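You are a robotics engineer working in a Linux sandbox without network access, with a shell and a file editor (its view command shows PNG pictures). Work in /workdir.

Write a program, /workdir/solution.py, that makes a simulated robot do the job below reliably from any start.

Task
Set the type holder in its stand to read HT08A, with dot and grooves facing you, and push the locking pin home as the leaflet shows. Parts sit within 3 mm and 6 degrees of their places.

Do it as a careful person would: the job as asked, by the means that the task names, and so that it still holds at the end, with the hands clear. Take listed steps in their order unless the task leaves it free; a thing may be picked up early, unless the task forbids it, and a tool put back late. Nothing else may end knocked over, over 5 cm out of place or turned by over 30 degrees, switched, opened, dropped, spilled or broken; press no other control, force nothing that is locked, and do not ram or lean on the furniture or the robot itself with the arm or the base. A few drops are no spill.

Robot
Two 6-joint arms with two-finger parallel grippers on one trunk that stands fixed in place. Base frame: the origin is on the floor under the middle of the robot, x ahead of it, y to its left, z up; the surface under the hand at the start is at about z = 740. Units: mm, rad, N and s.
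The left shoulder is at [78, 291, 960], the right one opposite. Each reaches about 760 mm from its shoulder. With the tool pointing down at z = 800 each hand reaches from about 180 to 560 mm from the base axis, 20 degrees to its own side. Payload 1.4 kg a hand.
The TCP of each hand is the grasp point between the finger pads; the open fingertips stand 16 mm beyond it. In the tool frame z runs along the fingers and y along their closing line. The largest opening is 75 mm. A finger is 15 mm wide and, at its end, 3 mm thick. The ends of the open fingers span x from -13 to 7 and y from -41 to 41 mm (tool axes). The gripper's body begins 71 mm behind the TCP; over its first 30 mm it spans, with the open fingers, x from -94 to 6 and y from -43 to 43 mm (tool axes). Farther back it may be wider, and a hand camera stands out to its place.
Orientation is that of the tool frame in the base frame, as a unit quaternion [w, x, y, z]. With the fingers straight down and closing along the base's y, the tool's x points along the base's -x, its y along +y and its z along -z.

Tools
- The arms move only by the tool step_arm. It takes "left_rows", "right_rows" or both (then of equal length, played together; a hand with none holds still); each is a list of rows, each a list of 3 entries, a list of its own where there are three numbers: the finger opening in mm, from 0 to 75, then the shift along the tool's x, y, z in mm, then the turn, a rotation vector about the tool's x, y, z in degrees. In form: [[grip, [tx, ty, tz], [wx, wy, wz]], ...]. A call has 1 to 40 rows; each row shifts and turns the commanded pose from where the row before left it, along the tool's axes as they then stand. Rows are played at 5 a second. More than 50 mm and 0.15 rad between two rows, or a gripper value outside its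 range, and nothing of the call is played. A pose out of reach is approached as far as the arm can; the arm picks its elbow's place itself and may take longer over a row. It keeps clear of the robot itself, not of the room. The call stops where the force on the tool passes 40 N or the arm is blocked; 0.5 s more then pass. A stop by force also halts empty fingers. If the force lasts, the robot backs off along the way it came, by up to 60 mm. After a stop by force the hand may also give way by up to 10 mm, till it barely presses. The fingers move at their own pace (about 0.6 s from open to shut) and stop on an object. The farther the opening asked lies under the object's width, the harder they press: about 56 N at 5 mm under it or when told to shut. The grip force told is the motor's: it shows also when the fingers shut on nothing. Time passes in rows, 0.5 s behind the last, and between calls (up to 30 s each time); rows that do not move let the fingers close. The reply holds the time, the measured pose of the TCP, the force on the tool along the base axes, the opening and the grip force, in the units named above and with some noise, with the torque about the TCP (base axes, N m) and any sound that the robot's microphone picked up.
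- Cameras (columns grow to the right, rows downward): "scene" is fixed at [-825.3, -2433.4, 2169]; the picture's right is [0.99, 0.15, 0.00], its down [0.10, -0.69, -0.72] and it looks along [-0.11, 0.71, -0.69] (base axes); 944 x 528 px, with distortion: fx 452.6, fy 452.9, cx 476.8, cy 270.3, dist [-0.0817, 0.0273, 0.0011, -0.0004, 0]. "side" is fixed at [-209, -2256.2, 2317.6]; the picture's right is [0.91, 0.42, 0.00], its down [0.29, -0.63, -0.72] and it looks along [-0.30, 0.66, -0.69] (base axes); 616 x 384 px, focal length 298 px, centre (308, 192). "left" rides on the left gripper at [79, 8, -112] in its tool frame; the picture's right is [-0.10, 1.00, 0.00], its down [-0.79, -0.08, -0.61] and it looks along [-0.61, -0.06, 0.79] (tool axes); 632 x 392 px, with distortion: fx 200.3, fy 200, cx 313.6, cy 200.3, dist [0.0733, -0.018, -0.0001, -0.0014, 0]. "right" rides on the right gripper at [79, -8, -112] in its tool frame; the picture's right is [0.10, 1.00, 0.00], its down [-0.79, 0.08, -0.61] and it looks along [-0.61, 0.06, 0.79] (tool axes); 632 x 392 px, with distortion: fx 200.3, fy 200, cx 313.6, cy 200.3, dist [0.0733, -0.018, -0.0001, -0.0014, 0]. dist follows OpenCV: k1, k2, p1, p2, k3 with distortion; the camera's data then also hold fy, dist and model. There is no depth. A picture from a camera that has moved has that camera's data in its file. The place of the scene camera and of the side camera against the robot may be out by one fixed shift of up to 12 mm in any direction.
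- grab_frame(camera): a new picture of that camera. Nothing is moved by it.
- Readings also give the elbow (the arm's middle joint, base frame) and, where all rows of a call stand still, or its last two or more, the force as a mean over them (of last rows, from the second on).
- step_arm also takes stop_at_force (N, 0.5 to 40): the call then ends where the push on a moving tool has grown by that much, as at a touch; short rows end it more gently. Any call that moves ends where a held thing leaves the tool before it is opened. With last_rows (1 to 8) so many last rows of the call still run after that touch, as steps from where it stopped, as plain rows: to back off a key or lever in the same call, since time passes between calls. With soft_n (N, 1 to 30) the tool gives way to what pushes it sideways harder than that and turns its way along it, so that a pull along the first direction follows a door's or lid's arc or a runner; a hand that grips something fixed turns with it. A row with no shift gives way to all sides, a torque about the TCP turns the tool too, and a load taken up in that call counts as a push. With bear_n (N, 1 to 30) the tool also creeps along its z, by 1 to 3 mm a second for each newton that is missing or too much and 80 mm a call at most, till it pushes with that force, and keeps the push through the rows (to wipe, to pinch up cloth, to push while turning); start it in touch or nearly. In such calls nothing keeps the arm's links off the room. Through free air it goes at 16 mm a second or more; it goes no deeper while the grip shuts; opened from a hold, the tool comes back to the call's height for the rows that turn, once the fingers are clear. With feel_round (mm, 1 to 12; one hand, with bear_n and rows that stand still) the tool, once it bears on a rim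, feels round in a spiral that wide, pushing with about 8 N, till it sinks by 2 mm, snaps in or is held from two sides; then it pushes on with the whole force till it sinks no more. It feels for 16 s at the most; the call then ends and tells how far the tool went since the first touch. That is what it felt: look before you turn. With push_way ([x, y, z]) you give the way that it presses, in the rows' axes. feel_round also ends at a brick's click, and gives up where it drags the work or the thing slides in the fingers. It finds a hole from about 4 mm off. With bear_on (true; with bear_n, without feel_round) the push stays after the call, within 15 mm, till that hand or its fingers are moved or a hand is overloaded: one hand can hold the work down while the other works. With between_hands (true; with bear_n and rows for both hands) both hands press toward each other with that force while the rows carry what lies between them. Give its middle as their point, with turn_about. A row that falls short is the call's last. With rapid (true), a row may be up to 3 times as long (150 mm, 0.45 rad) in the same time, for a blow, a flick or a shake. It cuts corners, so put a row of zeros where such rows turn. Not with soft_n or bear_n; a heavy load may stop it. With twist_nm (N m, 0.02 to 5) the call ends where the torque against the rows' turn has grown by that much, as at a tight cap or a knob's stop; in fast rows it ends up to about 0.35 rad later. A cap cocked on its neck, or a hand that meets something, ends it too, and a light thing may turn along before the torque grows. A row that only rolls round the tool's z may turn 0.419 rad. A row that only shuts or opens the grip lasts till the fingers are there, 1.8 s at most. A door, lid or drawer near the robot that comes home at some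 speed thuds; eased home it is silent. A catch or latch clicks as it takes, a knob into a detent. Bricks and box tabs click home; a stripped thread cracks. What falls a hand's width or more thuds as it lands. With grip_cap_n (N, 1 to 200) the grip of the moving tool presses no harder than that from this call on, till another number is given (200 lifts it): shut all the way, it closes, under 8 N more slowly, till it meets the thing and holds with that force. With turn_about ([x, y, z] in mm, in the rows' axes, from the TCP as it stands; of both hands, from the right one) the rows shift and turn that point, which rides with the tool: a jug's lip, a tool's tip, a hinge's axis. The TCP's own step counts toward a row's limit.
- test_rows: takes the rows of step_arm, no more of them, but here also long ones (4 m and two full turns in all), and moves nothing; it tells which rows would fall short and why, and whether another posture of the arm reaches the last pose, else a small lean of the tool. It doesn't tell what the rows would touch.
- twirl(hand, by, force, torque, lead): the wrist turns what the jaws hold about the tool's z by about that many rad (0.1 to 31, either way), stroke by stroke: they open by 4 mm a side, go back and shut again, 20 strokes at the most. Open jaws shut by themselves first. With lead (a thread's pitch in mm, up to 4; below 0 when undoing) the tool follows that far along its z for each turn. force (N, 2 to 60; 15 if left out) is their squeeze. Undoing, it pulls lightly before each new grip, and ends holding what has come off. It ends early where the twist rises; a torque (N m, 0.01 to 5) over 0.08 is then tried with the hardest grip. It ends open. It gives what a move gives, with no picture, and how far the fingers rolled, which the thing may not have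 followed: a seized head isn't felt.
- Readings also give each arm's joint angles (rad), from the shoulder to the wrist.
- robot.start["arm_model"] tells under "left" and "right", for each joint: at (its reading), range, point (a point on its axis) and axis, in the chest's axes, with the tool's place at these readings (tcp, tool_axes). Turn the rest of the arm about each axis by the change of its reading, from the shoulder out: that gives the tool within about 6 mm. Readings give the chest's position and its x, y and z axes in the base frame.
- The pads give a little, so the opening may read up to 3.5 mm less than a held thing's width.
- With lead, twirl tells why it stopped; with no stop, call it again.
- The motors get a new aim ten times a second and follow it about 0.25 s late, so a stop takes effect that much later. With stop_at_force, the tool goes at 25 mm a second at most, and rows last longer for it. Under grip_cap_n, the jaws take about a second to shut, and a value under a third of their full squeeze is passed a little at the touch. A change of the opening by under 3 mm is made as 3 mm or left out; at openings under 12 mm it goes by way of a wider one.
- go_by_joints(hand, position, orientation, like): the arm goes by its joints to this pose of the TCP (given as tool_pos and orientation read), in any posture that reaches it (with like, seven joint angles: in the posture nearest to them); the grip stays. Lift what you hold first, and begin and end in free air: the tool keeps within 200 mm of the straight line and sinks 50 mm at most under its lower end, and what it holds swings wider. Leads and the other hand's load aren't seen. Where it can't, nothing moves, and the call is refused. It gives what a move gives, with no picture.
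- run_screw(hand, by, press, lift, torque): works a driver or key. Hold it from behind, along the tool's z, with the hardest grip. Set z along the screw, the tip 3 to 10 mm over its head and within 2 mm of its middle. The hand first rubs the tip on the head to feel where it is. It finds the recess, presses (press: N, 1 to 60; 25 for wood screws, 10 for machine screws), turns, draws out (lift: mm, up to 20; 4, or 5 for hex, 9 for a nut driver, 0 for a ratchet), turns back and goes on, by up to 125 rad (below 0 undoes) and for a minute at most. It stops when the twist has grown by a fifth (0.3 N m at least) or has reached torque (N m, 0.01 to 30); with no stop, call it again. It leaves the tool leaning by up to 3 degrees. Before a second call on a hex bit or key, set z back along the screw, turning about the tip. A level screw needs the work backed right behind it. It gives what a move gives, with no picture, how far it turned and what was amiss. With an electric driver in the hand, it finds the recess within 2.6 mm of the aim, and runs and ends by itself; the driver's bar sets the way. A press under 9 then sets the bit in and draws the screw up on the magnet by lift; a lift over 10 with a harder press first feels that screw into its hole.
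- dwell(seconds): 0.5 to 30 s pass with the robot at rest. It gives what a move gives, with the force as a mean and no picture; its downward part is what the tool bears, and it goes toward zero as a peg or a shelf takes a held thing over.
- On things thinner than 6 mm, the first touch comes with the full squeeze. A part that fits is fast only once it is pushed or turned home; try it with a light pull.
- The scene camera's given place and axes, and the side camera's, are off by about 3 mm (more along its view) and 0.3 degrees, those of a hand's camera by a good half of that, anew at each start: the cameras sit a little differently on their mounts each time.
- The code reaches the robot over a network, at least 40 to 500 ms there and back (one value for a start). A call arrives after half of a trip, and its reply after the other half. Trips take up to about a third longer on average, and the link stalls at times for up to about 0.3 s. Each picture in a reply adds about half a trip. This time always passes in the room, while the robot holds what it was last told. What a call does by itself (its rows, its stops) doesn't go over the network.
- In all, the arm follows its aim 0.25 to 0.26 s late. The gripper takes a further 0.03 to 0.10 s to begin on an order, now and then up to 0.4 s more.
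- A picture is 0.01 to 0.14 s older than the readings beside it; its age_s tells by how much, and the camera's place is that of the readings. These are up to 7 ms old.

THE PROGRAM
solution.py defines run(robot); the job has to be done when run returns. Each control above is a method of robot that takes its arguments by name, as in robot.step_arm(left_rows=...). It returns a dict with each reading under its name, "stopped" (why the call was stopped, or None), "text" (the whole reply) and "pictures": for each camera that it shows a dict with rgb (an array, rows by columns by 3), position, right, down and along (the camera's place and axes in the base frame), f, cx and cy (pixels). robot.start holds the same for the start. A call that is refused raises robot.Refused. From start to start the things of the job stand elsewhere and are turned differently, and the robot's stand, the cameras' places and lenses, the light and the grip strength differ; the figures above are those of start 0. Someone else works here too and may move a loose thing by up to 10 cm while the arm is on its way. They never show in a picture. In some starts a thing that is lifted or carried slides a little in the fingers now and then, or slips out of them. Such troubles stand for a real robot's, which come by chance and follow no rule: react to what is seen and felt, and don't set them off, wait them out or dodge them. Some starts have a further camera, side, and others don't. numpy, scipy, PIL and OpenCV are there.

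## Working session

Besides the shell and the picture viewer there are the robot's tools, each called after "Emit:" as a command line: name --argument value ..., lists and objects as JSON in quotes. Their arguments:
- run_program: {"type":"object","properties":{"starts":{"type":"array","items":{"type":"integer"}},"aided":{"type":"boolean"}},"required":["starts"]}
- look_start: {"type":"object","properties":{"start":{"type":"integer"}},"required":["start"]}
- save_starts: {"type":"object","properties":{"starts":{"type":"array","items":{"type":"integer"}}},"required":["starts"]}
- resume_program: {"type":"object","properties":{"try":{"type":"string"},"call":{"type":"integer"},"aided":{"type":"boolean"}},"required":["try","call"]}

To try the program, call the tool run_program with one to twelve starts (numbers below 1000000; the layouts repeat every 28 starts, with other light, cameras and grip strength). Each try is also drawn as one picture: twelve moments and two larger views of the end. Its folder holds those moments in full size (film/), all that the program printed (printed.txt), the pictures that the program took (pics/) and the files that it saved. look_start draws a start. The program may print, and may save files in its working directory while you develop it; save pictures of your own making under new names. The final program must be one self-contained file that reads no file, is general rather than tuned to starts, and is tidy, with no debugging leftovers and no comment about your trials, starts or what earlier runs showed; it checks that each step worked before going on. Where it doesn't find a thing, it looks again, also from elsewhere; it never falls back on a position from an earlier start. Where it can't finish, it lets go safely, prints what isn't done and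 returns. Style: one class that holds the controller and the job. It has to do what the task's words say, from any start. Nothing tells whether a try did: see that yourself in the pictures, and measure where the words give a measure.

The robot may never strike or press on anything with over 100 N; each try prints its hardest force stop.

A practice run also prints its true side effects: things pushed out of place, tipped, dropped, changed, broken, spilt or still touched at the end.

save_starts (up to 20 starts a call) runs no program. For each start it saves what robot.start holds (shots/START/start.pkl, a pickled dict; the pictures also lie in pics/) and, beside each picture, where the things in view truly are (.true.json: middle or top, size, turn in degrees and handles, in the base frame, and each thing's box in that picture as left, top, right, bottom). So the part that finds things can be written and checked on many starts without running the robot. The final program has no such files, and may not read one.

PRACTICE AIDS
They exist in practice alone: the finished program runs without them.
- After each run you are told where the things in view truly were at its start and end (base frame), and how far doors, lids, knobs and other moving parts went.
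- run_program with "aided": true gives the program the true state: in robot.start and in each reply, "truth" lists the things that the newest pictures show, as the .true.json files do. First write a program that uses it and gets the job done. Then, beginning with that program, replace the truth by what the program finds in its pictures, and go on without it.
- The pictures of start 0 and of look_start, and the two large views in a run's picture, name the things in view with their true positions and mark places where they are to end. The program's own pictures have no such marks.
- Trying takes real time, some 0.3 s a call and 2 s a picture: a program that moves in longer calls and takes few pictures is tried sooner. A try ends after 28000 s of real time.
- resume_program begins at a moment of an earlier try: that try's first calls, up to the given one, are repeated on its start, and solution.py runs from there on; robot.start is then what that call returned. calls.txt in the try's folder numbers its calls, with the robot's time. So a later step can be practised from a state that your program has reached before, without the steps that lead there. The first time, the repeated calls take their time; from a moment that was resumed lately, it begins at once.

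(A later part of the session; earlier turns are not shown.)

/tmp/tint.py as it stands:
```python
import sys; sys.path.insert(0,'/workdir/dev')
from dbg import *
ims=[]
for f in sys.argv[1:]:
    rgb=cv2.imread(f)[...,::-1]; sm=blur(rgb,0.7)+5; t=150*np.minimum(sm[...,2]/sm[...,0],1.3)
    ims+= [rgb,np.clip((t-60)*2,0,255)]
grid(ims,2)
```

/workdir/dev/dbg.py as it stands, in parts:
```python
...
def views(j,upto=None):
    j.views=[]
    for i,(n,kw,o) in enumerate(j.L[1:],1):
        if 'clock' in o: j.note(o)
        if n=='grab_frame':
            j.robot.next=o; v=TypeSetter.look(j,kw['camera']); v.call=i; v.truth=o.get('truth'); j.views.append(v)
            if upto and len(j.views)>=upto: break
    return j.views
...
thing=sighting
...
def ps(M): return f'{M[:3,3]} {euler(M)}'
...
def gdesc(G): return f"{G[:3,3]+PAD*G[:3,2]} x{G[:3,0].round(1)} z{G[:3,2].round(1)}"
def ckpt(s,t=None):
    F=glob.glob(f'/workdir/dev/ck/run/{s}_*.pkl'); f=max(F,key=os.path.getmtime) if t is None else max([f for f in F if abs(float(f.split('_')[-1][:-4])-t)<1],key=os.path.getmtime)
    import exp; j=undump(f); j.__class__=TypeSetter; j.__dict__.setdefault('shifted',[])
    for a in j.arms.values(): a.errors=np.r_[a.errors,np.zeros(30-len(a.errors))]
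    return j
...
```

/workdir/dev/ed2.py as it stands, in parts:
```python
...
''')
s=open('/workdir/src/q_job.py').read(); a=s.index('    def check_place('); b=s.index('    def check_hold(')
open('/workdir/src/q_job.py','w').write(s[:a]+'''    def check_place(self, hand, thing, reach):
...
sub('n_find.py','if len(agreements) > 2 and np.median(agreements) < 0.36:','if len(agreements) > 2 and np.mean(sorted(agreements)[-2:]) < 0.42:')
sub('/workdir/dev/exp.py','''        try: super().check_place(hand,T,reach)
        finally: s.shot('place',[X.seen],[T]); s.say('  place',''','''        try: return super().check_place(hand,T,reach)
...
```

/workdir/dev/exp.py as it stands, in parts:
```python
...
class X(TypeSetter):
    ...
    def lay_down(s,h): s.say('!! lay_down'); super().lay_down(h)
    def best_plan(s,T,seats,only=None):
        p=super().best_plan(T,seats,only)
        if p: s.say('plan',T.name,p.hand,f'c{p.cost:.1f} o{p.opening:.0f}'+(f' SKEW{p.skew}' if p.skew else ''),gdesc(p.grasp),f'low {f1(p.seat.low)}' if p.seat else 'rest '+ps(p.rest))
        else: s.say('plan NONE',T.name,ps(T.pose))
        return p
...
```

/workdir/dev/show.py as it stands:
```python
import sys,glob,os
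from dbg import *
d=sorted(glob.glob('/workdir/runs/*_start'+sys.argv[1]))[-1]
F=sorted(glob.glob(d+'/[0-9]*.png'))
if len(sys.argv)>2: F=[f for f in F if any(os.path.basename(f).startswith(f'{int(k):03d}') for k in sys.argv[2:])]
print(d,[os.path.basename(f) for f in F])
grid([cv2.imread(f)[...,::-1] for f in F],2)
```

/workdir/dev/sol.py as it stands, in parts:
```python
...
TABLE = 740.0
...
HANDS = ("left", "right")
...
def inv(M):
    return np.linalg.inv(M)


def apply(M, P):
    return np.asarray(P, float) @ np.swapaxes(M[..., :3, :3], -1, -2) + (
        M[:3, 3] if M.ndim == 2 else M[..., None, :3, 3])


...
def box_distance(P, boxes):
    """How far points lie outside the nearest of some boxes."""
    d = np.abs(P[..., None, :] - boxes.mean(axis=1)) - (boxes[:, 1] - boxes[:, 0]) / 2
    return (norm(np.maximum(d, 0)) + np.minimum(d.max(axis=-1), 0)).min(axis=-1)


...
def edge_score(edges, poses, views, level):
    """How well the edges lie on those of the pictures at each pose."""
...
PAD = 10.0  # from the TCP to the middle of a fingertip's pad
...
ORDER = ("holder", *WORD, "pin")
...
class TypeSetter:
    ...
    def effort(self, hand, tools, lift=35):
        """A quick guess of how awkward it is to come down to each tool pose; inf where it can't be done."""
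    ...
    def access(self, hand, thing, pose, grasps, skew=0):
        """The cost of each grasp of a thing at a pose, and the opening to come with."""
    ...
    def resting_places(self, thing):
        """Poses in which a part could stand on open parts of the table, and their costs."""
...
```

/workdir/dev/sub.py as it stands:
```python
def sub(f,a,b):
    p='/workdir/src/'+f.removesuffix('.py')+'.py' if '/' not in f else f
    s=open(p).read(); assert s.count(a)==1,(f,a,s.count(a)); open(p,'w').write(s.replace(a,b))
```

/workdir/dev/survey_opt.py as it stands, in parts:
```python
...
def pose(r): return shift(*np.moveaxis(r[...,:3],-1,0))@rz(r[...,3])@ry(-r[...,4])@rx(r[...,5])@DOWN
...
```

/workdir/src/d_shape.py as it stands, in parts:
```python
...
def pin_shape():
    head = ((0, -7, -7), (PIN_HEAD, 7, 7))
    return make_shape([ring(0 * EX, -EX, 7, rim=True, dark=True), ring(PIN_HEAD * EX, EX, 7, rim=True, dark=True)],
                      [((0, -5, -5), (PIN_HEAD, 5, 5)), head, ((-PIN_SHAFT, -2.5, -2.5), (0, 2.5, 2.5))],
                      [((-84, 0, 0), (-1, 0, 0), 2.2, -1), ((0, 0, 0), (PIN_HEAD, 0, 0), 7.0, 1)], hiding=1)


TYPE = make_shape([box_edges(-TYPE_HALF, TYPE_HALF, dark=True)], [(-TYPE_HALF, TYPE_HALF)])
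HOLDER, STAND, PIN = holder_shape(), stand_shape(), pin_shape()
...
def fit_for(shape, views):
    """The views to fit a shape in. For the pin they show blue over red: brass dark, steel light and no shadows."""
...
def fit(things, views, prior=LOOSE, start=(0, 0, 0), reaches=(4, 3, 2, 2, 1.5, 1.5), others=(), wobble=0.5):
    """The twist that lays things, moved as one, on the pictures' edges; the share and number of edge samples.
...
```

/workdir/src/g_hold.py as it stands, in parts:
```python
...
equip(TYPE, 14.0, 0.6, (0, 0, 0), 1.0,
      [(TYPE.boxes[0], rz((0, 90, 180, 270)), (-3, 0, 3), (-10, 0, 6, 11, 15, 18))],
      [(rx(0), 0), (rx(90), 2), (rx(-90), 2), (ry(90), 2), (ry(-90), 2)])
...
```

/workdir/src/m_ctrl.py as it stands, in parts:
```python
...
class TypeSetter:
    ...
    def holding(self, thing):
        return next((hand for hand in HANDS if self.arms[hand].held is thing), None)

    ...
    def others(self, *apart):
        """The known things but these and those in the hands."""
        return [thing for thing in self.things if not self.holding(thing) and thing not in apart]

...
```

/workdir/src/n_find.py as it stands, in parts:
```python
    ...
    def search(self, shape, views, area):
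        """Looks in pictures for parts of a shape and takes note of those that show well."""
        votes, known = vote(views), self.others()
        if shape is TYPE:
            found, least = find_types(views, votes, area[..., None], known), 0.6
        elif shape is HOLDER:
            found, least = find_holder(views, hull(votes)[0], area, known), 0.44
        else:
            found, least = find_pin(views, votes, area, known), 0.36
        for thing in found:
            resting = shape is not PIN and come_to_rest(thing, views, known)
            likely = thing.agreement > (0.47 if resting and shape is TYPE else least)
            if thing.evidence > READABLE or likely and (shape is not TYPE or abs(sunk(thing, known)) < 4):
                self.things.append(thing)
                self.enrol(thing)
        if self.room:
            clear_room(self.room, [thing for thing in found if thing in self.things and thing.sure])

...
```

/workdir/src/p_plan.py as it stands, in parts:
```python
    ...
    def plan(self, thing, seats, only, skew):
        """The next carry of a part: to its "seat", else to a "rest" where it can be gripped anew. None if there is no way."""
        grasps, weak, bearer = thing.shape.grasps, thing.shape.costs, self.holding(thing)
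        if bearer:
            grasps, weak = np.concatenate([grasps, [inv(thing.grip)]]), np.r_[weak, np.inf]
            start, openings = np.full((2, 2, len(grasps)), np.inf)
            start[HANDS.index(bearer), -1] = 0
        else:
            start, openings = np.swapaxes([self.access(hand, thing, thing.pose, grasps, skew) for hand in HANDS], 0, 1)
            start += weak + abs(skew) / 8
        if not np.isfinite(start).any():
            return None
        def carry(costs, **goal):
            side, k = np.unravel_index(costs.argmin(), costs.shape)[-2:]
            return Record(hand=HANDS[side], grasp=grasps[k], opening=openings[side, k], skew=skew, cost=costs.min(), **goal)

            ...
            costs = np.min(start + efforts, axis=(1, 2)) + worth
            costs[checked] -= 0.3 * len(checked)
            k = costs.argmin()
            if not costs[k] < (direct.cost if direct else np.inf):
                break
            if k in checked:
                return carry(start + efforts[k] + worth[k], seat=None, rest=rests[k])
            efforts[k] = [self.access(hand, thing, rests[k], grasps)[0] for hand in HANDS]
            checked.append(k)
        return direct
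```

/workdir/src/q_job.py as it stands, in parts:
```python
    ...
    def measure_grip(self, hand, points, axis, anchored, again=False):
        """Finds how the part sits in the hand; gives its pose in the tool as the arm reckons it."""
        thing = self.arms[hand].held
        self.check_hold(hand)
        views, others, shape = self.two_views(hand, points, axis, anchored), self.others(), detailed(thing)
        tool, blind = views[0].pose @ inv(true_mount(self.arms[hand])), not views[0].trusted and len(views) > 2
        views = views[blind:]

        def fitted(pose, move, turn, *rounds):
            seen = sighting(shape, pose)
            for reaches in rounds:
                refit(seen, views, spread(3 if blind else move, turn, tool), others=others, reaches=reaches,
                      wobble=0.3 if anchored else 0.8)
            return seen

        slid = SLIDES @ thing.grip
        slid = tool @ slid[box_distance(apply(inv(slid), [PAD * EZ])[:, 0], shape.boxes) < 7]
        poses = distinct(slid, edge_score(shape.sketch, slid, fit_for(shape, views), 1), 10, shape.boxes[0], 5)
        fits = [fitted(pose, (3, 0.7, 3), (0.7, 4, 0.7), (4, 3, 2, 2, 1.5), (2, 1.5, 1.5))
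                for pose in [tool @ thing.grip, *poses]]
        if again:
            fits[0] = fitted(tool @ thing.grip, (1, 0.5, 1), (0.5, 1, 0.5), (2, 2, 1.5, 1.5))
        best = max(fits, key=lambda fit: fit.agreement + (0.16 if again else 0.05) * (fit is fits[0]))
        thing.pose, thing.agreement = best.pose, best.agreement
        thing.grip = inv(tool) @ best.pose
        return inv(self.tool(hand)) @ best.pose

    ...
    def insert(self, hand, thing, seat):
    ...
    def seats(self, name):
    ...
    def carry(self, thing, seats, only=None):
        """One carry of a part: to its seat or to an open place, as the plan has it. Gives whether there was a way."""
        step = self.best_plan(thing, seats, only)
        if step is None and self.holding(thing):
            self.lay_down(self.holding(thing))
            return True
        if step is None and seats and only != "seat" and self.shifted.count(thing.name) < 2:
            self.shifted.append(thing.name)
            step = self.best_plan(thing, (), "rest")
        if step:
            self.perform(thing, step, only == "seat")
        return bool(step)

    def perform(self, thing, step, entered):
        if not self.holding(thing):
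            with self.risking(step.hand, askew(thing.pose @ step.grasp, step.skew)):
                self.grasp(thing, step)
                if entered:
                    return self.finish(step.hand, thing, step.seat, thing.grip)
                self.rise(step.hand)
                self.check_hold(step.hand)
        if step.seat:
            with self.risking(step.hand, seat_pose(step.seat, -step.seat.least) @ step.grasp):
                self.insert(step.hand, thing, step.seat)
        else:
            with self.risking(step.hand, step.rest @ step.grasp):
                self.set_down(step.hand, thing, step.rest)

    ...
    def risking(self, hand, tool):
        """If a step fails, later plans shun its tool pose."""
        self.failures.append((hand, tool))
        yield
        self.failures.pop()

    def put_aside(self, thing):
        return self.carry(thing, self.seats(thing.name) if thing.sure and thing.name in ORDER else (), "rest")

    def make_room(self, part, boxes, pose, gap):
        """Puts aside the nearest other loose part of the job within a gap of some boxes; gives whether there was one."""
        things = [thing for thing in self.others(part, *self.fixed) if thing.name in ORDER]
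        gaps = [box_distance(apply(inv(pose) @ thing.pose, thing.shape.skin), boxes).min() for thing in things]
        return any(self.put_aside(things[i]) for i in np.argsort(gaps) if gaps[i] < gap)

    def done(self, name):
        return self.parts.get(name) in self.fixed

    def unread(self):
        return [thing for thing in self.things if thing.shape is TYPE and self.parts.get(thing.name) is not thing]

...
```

```bash
cd /workdir && ls runs/064_start5/pics | grep png | tail -40 | tr '\n' ' '; sed -n 405,412p runs/064_start5/calls.txt | cut -c1-100
```

```text
421_right.png 423_left.png 424_right.png 437_left.png 440_left.png 443_right.png 445_right.png 458_right.png 460_left.png 471_right.png 473_right.png 475_right.png 477_right.png 479_right.png 481_right.png 483_right.png 485_right.png 495_right.png 503_right.png 505_right.png 507_right.png 509_right.png 511_right.png 513_right.png 516_right.png 518_right.png 530_right.png 532_right.png 534_right.png 536_right.png 538_right.png 540_right.png 543_right.png 545_right.png 557_right.png 559_left.png 561_right.png 562_left.png 579_right.png 581_right.png 405 935.5 s step_arm
406 940.3 s step_arm
407 942.9 s step_arm
408 943.2 s grab_frame
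409 948.0 s step_arm
410 948.5 s grab_frame
411 952.4 s step_arm
412 953.8 s test_rows
```

```bash
cd /workdir && P=runs/064_start5/pics; python3 /tmp/tint.py $P/458_right.png $P/460_left.png $P/562_left.png
```

```text
(no output)
```

View /workdir/pics/m.png

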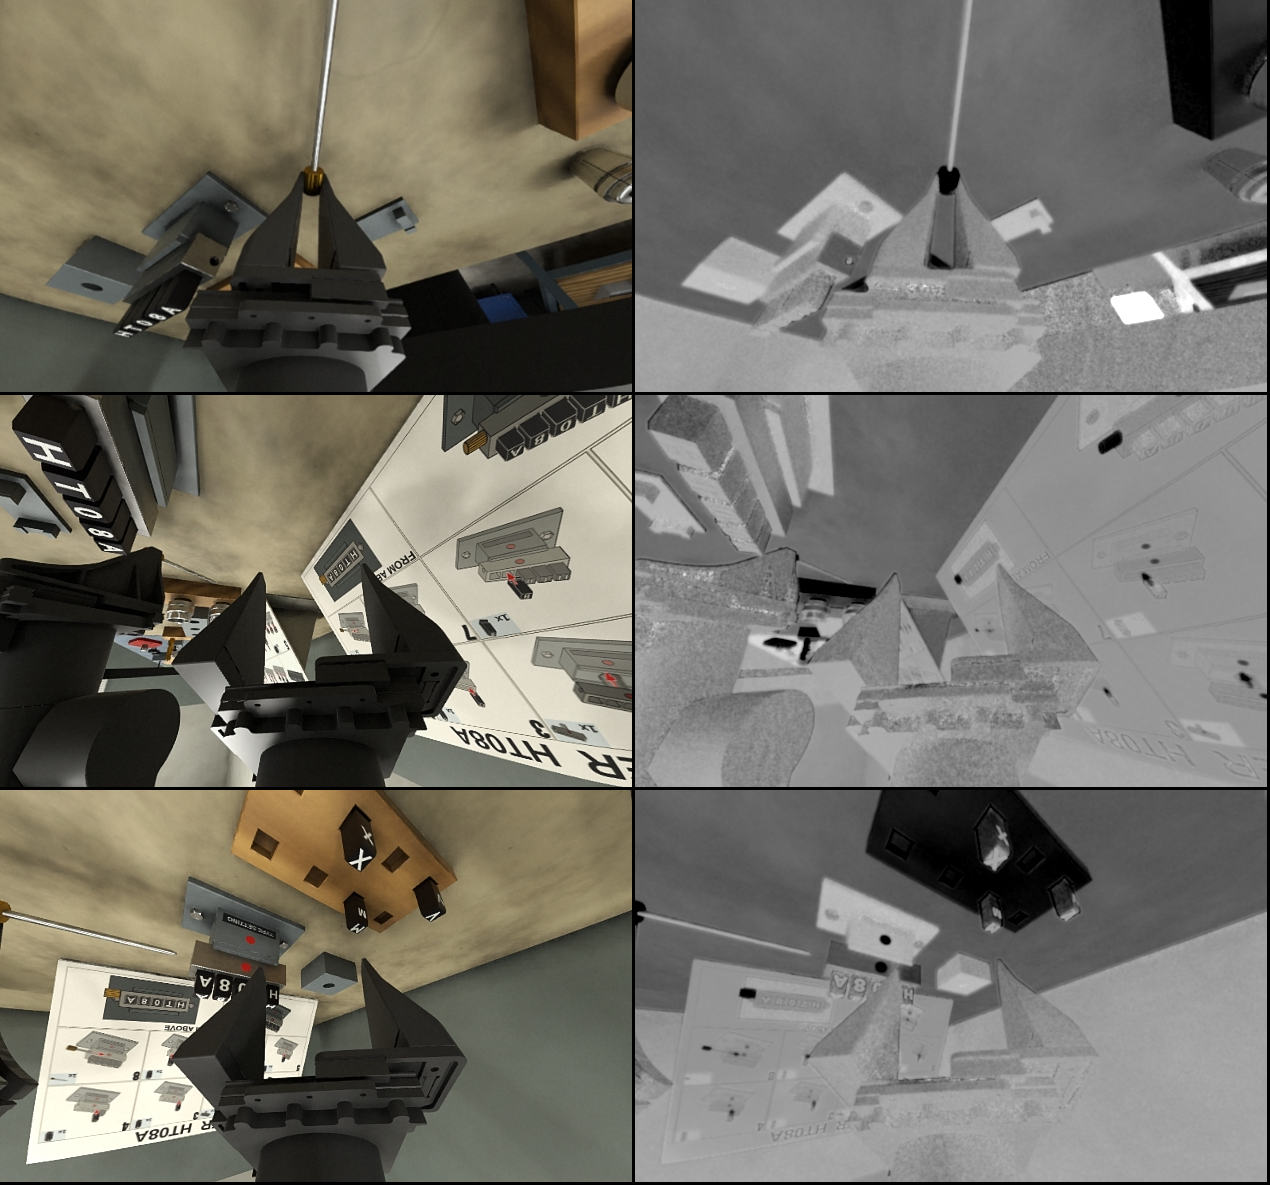

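```bash
cd /workdir && python3 - <<'E'
import sys; sys.path.insert(0,'dev')
from sub import sub
q='src/q_job.py'
sub('src/g_hold.py',"(-10, 0, 6, 11, 15, 18))]","(-18, -10, 0, 6, 11, 15, 18))]")
sub('src/d_shape.py',"(-1, 0, 0), 2.2, -1)","(-1, 0, 0), 1.9, -1)")
sub(q,'''        views = views[blind:]
''','''        views, side_views = views[blind:], views[1:]
''')
sub(q,'''        best = max(fits, key=lambda fit: fit.agreement + (0.16 if again else 0.05) * (fit is fits[0]))
''','''        merits = np.array([fit.agreement for fit in fits])
        if shape is PIN:  # its pitch doesn't show to the hand's own camera
            merits = edge_score(shape.sketch, np.array([fit.pose for fit in fits]), fit_for(shape, side_views), 1)
        merits[0] += 0.16 if again else 0.05
        best = fits[merits.argmax()]
''')
sub('src/n_find.py','''            likely = thing.agreement > (0.47 if resting and shape is TYPE else least)
''','''            likely = thing.agreement > (0.47 if resting and shape is TYPE and thing.pose[2, 3] < TABLE + 65 else least)
''')
sub(q,'''        if step is None and self.holding(thing):
            self.lay_down(self.holding(thing))
            return True
        if step is None and seats and only != "seat" and self.shifted.count(thing.name) < 2:
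            self.shifted.append(thing.name)
            step = self.best_plan(thing, (), "rest")
''','''        if step is None and (self.holding(thing) or only != "seat" and self.shifted.count(thing.name) < 4):
            self.shifted.append(thing.name)
            step = self.best_plan(thing, (), "rest")
''')
sub(q,'''        else:
            with self.risking(step.hand, step.rest @ step.grasp):''','''        elif step.rest is None:
            self.lay_down(step.hand)
        else:
            with self.risking(step.hand, step.rest @ step.grasp):''')
sub('src/p_plan.py','''            checked.append(k)
        return direct
''','''            checked.append(k)
        return direct if seats else carry(start + 99, seat=None, rest=None)
''')
sub('src/p_plan.py','''        """The next carry of a part: to its "seat", else to a "rest" where it can be gripped anew. None if there is no way."""''',
'''        """The next carry of a part: to its "seat", else to a "rest" where it can be gripped anew. None if there is no way.

        Without seats any rest will do, and if there is none the part is to be laid down anyhow."""''')
sub(q,'''        things = [thing for thing in self.others(part, *self.fixed) if thing.name in ORDER]
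        gaps = [box_distance(apply(inv(pose) @ thing.pose, thing.shape.skin), boxes).min() for thing in things]
        return any(self.put_aside(things[i]) for i in np.argsort(gaps) if gaps[i] < gap)
''','''        things = [thing for thing in self.others(part, *self.fixed) if thing.name in ORDER]
        gaps = [box_distance(apply(inv(pose) @ thing.pose, thing.shape.skin), boxes).min() for thing in things]
        for i in np.argsort(gaps):
            if gaps[i] < gap and self.shifted.count(things[i].name) < 4:
                self.shifted.append(things[i].name)
                if self.put_aside(things[i]):
                    return True
        return False
''')
sub('dev/exp.py',"else 'rest '+ps(p.rest))","else 'rest '+(ps(p.rest) if p.rest is not None else 'ANY'))")
E
python3 dev/build.py; cat > /tmp/t7.py <<'E'
import sys; sys.path.insert(0,'/workdir/dev')
from dbg import *
j=ckpt(7,577); T=j.parts['H']
for k in range(6):
    t=time.time(); p=j.best_plan(T,j.seats('H'),None); print(round(time.time()-t,1),p and (p.hand,round(p.cost,1),gdesc(p.grasp),p.seat and p.seat.index,not p.seat and ps(p.rest)))
    if not p or p.seat: break
    T.pose=p.rest
E
python3 /tmp/t7.py
```

```text
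11.1 None
```

```bash
cd /workdir && cat > /tmp/t7.py <<'E'
import sys; sys.path.insert(0,'/workdir/dev')
from dbg import *
j=ckpt(7,577); T=j.parts['H']
rests,prices=j.resting_places(T); print(len(rests))
G=T.shape.grasps
start=np.array([j.access(h,T,T.pose,G)[0] for h in HANDS]); print(np.isfinite(start).sum(1))
k=np.isfinite(start[0]); t=T.pose@G[k]; tl=np.degrees(np.arccos(-t[:,2,2])); print(sorted(set((round(g[2,3]+PAD*g[2,2]),round(a)*int(np.sign(-x[2,0]) or 1)) for g,a,x in zip(G[k],tl,t))))
eff=np.array([[j.effort(h,r@G) for h in HANDS] for r in rests])
c=np.min(start+eff,axis=(1,2)); print(np.isfinite(c).sum())
ly=[i for i,r in enumerate(rests) if r[2,3]<750]
k=np.isfinite(eff[ly,0]); S=set()
for i in ly:
    k=np.isfinite(eff[i,0]); t=rests[i]@G[k]; tl=np.degrees(np.arccos(-t[:,2,2]))
    S|=set((round((x@[0,0,PAD,1])[2]-740),round(a)*int(np.sign(-x[2,0]) or 1)) for a,x in zip(tl,t) if abs(x[2,1])<0.1)
print(sorted(S))
E
python3 /tmp/t7.py
```

```text
320
[205   0]
[(-18, -30), (-18, -20), (-18, -10), (-18, 0), (-18, 10), (-18, 20), (-18, 30), (-18, 40), (-18, 50), (-18, 60), (-10, -30), (-10, -20), (-10, -10), (-10, 0), (-10, 10), (-10, 20), (-10, 30), (-10, 40), (-10, 50), (0, -30), (0, -20), (0, -10), (0, 0), (0, 10), (0, 20), (0, 30), (0, 40), (0, 50), (6, -30), (6, -20), (6, -10), (6, 0), (6, 10), (6, 20), (6, 30), (6, 40), (6, 50), (11, -30), (11, -20), (11, 10), (11, 20), (11, 30), (11, 40)]
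7
[(7, 0), (10, -30), (10, -20), (10, -10), (10, 0), (10, 10), (10, 20), (10, 30), (10, 40), (10, 50)]
```

```bash
cd /workdir && cat > /tmp/t7.py <<'E'
import sys; sys.path.insert(0,'/workdir/dev')
from dbg import *
j=ckpt(7,577); T=j.parts['H']
rests,prices=j.resting_places(T); print(len(rests))
G=T.shape.grasps
start=np.array([j.access(h,T,T.pose,G)[0] for h in HANDS]); print(np.isfinite(start).sum(1))
eff=np.array([[j.effort(h,r@G) for h in HANDS] for r in rests])
c=np.min(start+eff,axis=(1,2))
for k in np.argsort(c)[:8]: print(ps(rests[k]),c[k].round(1), np.min(start+[j.access(h,T,rests[k],G)[0] for h in HANDS]))
p=j.best_plan(T,(),'rest'); print(p.hand,p.cost,gdesc(p.grasp),p.rest)
E
python3 /tmp/t7.py; grep -n "CK H" runs/064_start7/log.txt | head -12
```

```text
320
[205   0]
[380. 380. 747.] [-90. -90.   0.] 6.2 inf
[460. 380. 747.] [-90. -90.   0.] 6.2 inf
[520. 360. 747.] [-90. -90.   0.] 6.2 inf
[520.  40. 747.] [-135.  -90.    0.] 6.3 inf
[380. 380. 747.] [-45. -90.   0.] 6.3 inf
[520.  40. 747.] [ 90. -90.   0.] 6.5 inf
[ 380. -100.  747.] [ 45. -90.   0.] 6.6 inf
[ 380. -100.  747.] [  0. -90.   0.] inf inf
left 101.52312568356635 [0. 0. 0.] x[0.  0.9 0.3] z[-0.  -0.3  0.9] None
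20:[165 t340] == CK H
26:[187 t377] == CK H
32:[207 t414] == CK H
38:[228 t458] == CK H
44:[245 t487] == CK H
46:[257 t511] == CK H
50:[269 t553] == CK H
55:[284 t577] == CK H
62:[312 t639] == CK H
70:[335 t692] == CK H
77:[356 t735] == CK H
84:[378 t778] == CK H
```

Emit:
resume_program --try "064_start7" --call 284

```text
start 7: the program ran to its end; ended at 1987 s after 641 calls; force stops 22, the hardest at 47 N; side effects: none; picture: runs/065_start7/film.png
truly, at the start (base frame, mm): type holder middle [494.0, 80.0, 758.0], turned 48.0 degrees; figure eight type middle [521.0, 254.0, 761.0], turned 82.0 degrees; letter a type middle [508.0, 294.0, 761.0], turned -108.0 degrees; letter h type middle [510.0, 181.0, 747.0], turned 88.0 degrees; figure zero type middle [346.0, 123.0, 761.0], turned 161.0 degrees; letter t type middle [366.0, 315.0, 761.0], turned 8.0 degrees; locking pin middle [372.0, 11.0, 745.0], turned -72.0 degrees; letter v type middle [416.0, 270.0, 767.0], turned -91.0 degrees; letter x type middle [415.0, 178.0, 767.0], turned -94.0 degrees; letter m type middle [462.0, 223.0, 767.0], turned -91.0 degrees; type block middle [438.0, 201.0, 748.0], turned -91.0 degrees; medium collet middle [415.0, -165.0, 760.0], turned -90.0 degrees; pin rest middle [450.0, 5.0, 752.0], turned -90.0 degrees; small collet middle [415.0, -230.0, 760.0], turned -90.0 degrees; chuck body middle [505.0, -168.0, 779.0], turned -90.0 degrees; large collet middle [415.0, -295.0, 760.0], turned -90.0 degrees
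truly, at the end (base frame, mm): type holder middle [570.0, 151.0, 784.0], turned -91.0 degrees; figure eight type middle [570.0, 134.0, 818.0], turned -91.0 degrees; letter a type middle [569.0, 116.0, 818.0], turned -91.0 degrees; letter h type middle [570.0, 185.0, 818.0], turned -91.0 degrees; figure zero type middle [570.0, 151.0, 818.0], turned -91.0 degrees; letter t type middle [570.0, 168.0, 818.0], turned -91.0 degrees; locking pin middle [666.0, 135.0, 745.0], turned -68.0 degrees; knurled nut middle [420.0, -375.0, 752.0], turned -90.0 degrees; large collet middle [415.0, -295.0, 760.0], turned -90.0 degrees; small collet middle [415.0, -230.0, 760.0], turned -90.0 degrees; letter x type middle [415.0, 178.0, 767.0], turned -94.0 degrees; letter m type middle [462.0, 223.0, 767.0], turned -91.0 degrees; type block middle [438.0, 201.0, 748.0], turned -91.0 degrees; medium collet middle [415.0, -165.0, 760.0], turned -90.0 degrees; chuck body middle [505.0, -168.0, 779.0], turned -90.0 degrees; holder block middle [600.0, 300.0, 759.0], turned -90.0 degrees
```

```bash
cd /workdir && ./S 7 30 150; ./L 7 'lead|seat' | head -20; ./L 7 | awk '/CK pin/{f=1} f' | cut -c1-200 | head -60
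```

```text
runs/065_start7
[284 t577] plan NONE H [486.07 314.92 760.44] [ 179.99    0.27 -143.59]
[284 t577] plan H left c101.5 o30 [0. 0. 0.] rest ANY
[297 t613] !! lay_down
[313 t648]   find H False unread 1
[320 t664]   find H False unread 3
[324 t691]   inspect H True a0.77 e39 [458.68 379.06 760.32] [-179.78    0.04  -70.22]
[324 t691]   find H [458.68 379.06 760.32] [-179.78    0.04  -70.22] unread 2
[324 t691] plan NONE H [458.68 379.06 760.32] [-179.78    0.04  -70.22]
[324 t691] plan H left c100.9 o30 [0. 0. 0.] rest ANY
[355 t776]   inspect H True a0.79 e36 [456.84 383.18 760.3 ] [-179.66    0.04 -148.62]
[355 t776]   find H [456.84 383.18 760.3 ] [-179.66    0.04 -148.62] unread 2
[355 t776] plan NONE H [456.84 383.18 760.3 ] [-179.66    0.04 -148.62]
[379 t838]   find H False unread 4
[386 t868]   inspect H True a0.71 e56 [448.12 400.12 746.44] [ -55.56   89.96 -115.62]
[386 t868]   find H [448.12 400.12 746.44] [ -55.56   89.96 -115.62] unread 3
[386 t868] plan H left c21.8 o30 [-3.  0. 11.] rest [460. 380. 747.] [135.  90.   0.]
[484 t1057]   inspect 0 True a0.78 e130 [346.69 121.66 760.72] [  0.06   0.05 160.3 ]
[560 t1206] plan A left c19.3 o30 [ -3.   0. -10.] rest [400.  380.  761.5] [  0.   0. 180.]
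[588 t1256] !! the type A is not where it was
[599 t1276]   find A False unread 6
[605 t1297]   inspect A False a0.79 e0 [449.82 237.92 787.54] [-171.43  -22.    -75.95]
[605 t1297]   find A False unread 5
[608 t1308]   inspect A True a0.73 e26 [427.02 381.16 746.14] [101.95 -89.82  76.04]
[608 t1308]   find A [427.02 381.16 746.14] [101.95 -89.82  76.04] unread 4
[608 t1308] plan A left c36.0 o30 [ 3. -0.  0.] rest [400. 380. 747.] [ 90. -90.   0.]
[620 t1339] plan A left c34.7 oinf [ 4.51  0.4  -1.23] rest [360. 320. 747.] [ 90. -90.   0.]
[632 t1364] plan A left c27.2 o44 SKEW-20 [ 3. -0. 18.] rest [360.  320.  761.5] [   0.    0. -135.]
[712 t1538] !! the right arm stopped short: stopped in row 6 (right hand): the held thing left the tool; the commanded pose is now the measured one
[727 t1565]   find pin [384.59 -22.8  745.59] [  0.29  -1.48 -71.04] unread 4
runs/065_start7
[433 t959]   lead True [-2.9 2.5 -3.3]2 [0.5 -1.1 -6.0]1 [1.4 -2.4 -11.5]0 [-0.1 -1.7 -15.2]-0 [1.9 -1.3 -20.3]3
[442 t977]   seat a0.68 [0.76, 0.73] [0.3 0.2 0.7 0.8 0.8 0.6] 
[472 t1033]   lead True [-4.0 2.0 -2.2]5 [-0.0 -0.9 -4.2]-1 [1.9 -2.3 -9.5]-2 [0.4 -1.2 -12.9]-0 [0.1 -1.1 -15.2]0
[480 t1049]   seat a0.63 [0.69, 0.66] [0.2 -0.1 0.6 -0.1 1.1 0.4] 
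[514 t1116]   lead True [-3.9 0.3 -2.0]1 [0.8 -0.8 -5.0]-2 [2.8 -1.6 -5.5]-1 [2.3 -1.0 -11.7]2 [1.7 -0.7 -12.3]-0
[521 t1127]   seat a0.57 [0.72, 0.66] [0.0 0.3 0.6 0.1 0.9 0.3] 
[553 t1195]   lead True [-4.3 0.4 -2.4]3 [0.2 -1.1 -5.4]-2 [2.1 -2.3 -7.8]-2 [3.0 -2.0 -11.2]4 [2.1 -1.0 -12.1]-0
[560 t1206]   seat a0.69 [0.73, 0.66] [0.0 0.1 0.5 0.9 1.8 0.6] 
[694 t1503]   lead True [-2.7 3.4 -1.9]3 [0.1 -1.5 -3.9]1 [1.4 -1.5 -7.6]-1 [1.5 -1.4 -11.0]3 [1.5 -0.8 -13.3]1
[701 t1515]   seat a0.69 [0.72, 0.64] [0.3 -0.1 0.8 0.9 0.4 0.9] 
[767 t1635]   seat a0.32 [0.45, 0.58, 0.57, 0.53] [-0.5 -35.8 -0.4 -2.5 0.0 -1.4] 
[912 t1948]   seat a0.04 [0.48, 0.57, 0.57, 0.51] [-0.2 0.5 0.0 0.1 -0.0 -0.1] 
[701 t1515] == CK pin
[701 t1515] plan pin right c10.1 o30 [12. -0.  4.] x[ 0.9 -0.  -0.5] z[-0.5  0.  -0.9] low [0.0 0.0 0.0]
[704 t1525]   place m58 [-0.5 0.3 0.3 0.0 0.2 0.1] a0.64 n128 [-0.6 1.6 -0.1 -0.0 -0.0 0.4]
[706 t1528]   place m30 [-0.6 0.2 -0.0 0.0 0.0 0.0] a0.69 n126 [-0.3 0.7 -0.2 -0.1 -0.0 -0.0]
[712 t1538] PLAY [387.35 -35.53 848.78] [179.58  28.44 -74.28] stopped in row 6 (right hand): the held thing left the tool; the commanded pose is now the measured one [] [246.
[712 t1538] !! the right arm stopped short: stopped in row 6 (right hand): the held thing left the tool; the commanded pose is now the measured one
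[715 t1543] == CK pin
[727 t1565]   find pin [384.59 -22.8  745.59] [  0.29  -1.48 -71.04] unread 4
[727 t1565] == CK pin
[727 t1565] plan pin right c12.2 o30 [12. -0.  4.] x[ 0.9 -0.  -0.5] z[-0.5  0.  -0.9] low [0.0 0.0 0.0]
[729 t1569]   place m59 [0.3 -1.0 0.4 -0.0 0.1 -0.1] a0.65 n128 [-1.1 0.9 -0.1 -0.0 -0.0 0.3]
[731 t1572]   place m32 [-0.5 0.2 0.1 -0.0 0.0 -0.1] a0.73 n126 [-0.1 1.4 -0.3 -0.1 -0.0 -0.1]
[744 t1594]   grip w12.3 a0.38 anch 0.51/68 0.63/4 slip [-5.8 -1.2 4.1 -0.5 0.3 -0.9] corr [0.8 -1.6 0.1 0.0 -0.1 0.3]
[747 t1597]   grip w12.3 a0.42 anch 0.59/64 0.63/4 slip [0.5 0.0 -0.1 -0.0 -0.5 -0.0] corr [0.3 -1.6 0.6 -0.1 -0.3 -0.4]
[751 t1608]   bore True calls 3 [-0.6 0.1 -16.9]
[757 t1618]   drive calls 6 [-0.5 1.0 -67.0]
[767 t1635]   seat a0.32 [0.45, 0.58, 0.57, 0.53] [-0.5 -35.8 -0.4 -2.5 0.0 -1.4] 
[767 t1635] !! the pin isn't seen in its place
[767 t1635] == CK pin
[781 t1674]   find pin [559.55  64.96 803.62] [  1.25   4.71 -91.3 ] unread 4
[781 t1674] == CK pin
[781 t1674] plan pin right c11.4 o30 [12. -0.  0.] x[ 0.9  0.2 -0.5] z[-0.5  0.3 -0.8] low [0.0 0.0 0.0]
[784 t1690]   place m39 [-0.9 1.4 0.1 0.2 -0.1 -0.0] a0.63 n94 [0.1 1.0 0.2 -0.0 0.0 -0.8]
[786 t1692]   place m40 [1.0 0.6 0.2 0.3 0.0 0.1] a0.67 n95 [0.2 -0.2 -0.2 -0.1 0.0 -0.9]
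[796 t1707] PLAY [558.02 -24.43 848.3 ] [-156.68   28.99  -81.21] stopped in row 2 (right hand): the force on the tool passed its limit at 41 N (the readings are from after th
[796 t1707] !! the right arm stopped short: stopped in row 2 (right hand): the force on the tool passed its limit at 41 N (the readings are from after the stop); the commanded
[797 t1710] == CK pin
[797 t1710] plan pin right c11.5 oinf [12. -0.  0.] x[ 0.9  0.2 -0.5] z[-0.5  0.3 -0.8] low [0.0 0.0 0.0]
[798 t1712] PLAY [557.34 -22.82 845.12] [-156.72   28.94  -81.3 ] stopped in row 3 (right hand): the force on the tool passed its limit at 43 N (the readings are from after th
[798 t1712] !! the right arm stopped short: stopped in row 3 (right hand): the force on the tool passed its limit at 43 N (the readings are from after the stop); the commanded
[799 t1714] == CK pin
[799 t1714] plan pin right c21.5 oinf [12. -0.  0.] x[ 0.9  0.2 -0.5] z[-0.5  0.3 -0.8] low [0.0 0.0 0.0]
[800 t1716] PLAY [557.27 -22.3  846.03] [-156.62   28.97  -81.2 ] stopped in row 2 (right hand): the force on the tool passed its limit at 40 N (the readings are from after th
[800 t1716] !! the right arm stopped short: stopped in row 2 (right hand): the force on the tool passed its limit at 40 N (the readings are from after the stop); the commanded
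[801 t1719] == CK pin
[801 t1719] plan pin right c35.5 oinf [12. -0.  0.] x[ 0.9  0.2 -0.5] z[-0.5  0.3 -0.8] low [0.0 0.0 0.0]
[802 t1720] PLAY [557.34 -22.28 846.31] [-156.57   28.97  -81.17] stopped in row 2 (right hand): the force on the tool passed its limit at 47 N (the readings are from after th
[802 t1720] !! the right arm stopped short: stopped in row 2 (right hand): the force on the tool passed its limit at 47 N (the readings are from after the stop); the commanded
[803 t1723] == CK pin
[803 t1723] plan pin right c53.5 oinf [12. -0.  0.] x[ 0.9  0.2 -0.5] z[-0.5  0.3 -0.8] low [0.0 0.0 0.0]
[804 t1725] PLAY [557.1  -22.39 845.12] [-156.72   28.94  -81.25] stopped in row 3 (right hand): the force on the tool passed its limit at 40 N (the readings are from after th
[804 t1725] !! the right arm stopped short: stopped in row 3 (right hand): the force on the tool passed its limit at 40 N (the readings are from after the stop); the commanded
[805 t1728] == CK pin
[805 t1728] plan pin right c75.5 oinf [12. -0.  0.] x[ 0.9  0.2 -0.5] z[-0.5  0.3 -0.8] low [0.0 0.0 0.0]
[806 t1730] PLAY [557.59 -22.76 846.31] [-156.58   28.98  -81.25] stopped in row 2 (right hand): the force on the tool passed its limit at 44 N (the readings are from after th
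[806 t1730] !! the right arm stopped short: stopped in row 2 (right hand): the force on the tool passed its limit at 44 N (the readings are from after the stop); the commanded
[807 t1733] == CK pin
[807 t1733] plan pin right c101.5 oinf [12. -0.  0.] x[ 0.9  0.2 -0.5] z[-0.5  0.3 -0.8] low [0.0 0.0 0.0]
[808 t1734] PLAY [557.1  -22.39 845.12] [-156.72   28.94  -81.25] stopped in row 3 (right hand): the force on the tool passed its limit at 44 N (the readings are from after th
[808 t1734] !! the right arm stopped short: stopped in row 3 (right hand): the force on the tool passed its limit at 44 N (the readings are from after the stop); the commanded
[809 t1737] == CK pin
[809 t1737] plan pin right c131.5 oinf [12. -0.  0.] x[ 0.9  0.2 -0.5] z[-0.5  0.3 -0.8] low [0.0 0.0 0.0]
[810 t1739] PLAY [557.3  -22.29 846.21] [-156.6    28.97  -81.19] stopped in row 2 (right hand): the force on the tool passed its limit at 43 N (the readings are from after th
[810 t1739] !! the right arm stopped short: stopped in row 2 (right hand): the force on the tool passed its limit at 43 N (the readings are from after the stop); the commanded
[811 t1742] == CK pin
[811 t1742] plan pin right c165.5 oinf [12. -0.  0.] x[ 0.9  0.2 -0.5] z[-0.5  0.3 -0.8] low [0.0 0.0 0.0]
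[812 t1743] PLAY [557.31 -22.28 846.25] [-156.59   28.97  -81.19] stopped in row 2 (right hand): the force on the tool passed its limit at 41 N (the readings are from after th
[812 t1743] !! the right arm stopped short: stopped in row 2 (right hand): the force on the tool passed its limit at 41 N (the readings are from after the stop); the commanded
[813 t1746] == CK pin
[813 t1746] plan pin right c203.5 oinf [12. -0.  0.] x[ 0.9  0.2 -0.5] z[-0.5  0.3 -0.8] low [0.0 0.0 0.0]
```

```bash
cd /workdir && head -3 runs/065_start7/calls.txt; grep -n "1565\.\|1564\.\|1566\." runs/065_start7/calls.txt; python3 dev/show.py 7 744 747 767 605
```

```text
1 2.3 s step_arm
2 7.4 s step_arm
3 8.5 s step_arm
726:726 1564.8 s step_arm
727:727 1565.0 s grab_frame
/workdir/runs/065_start7 ['605_insp.png', '744_grip.png', '747_grip.png', '767_seat.png']
```

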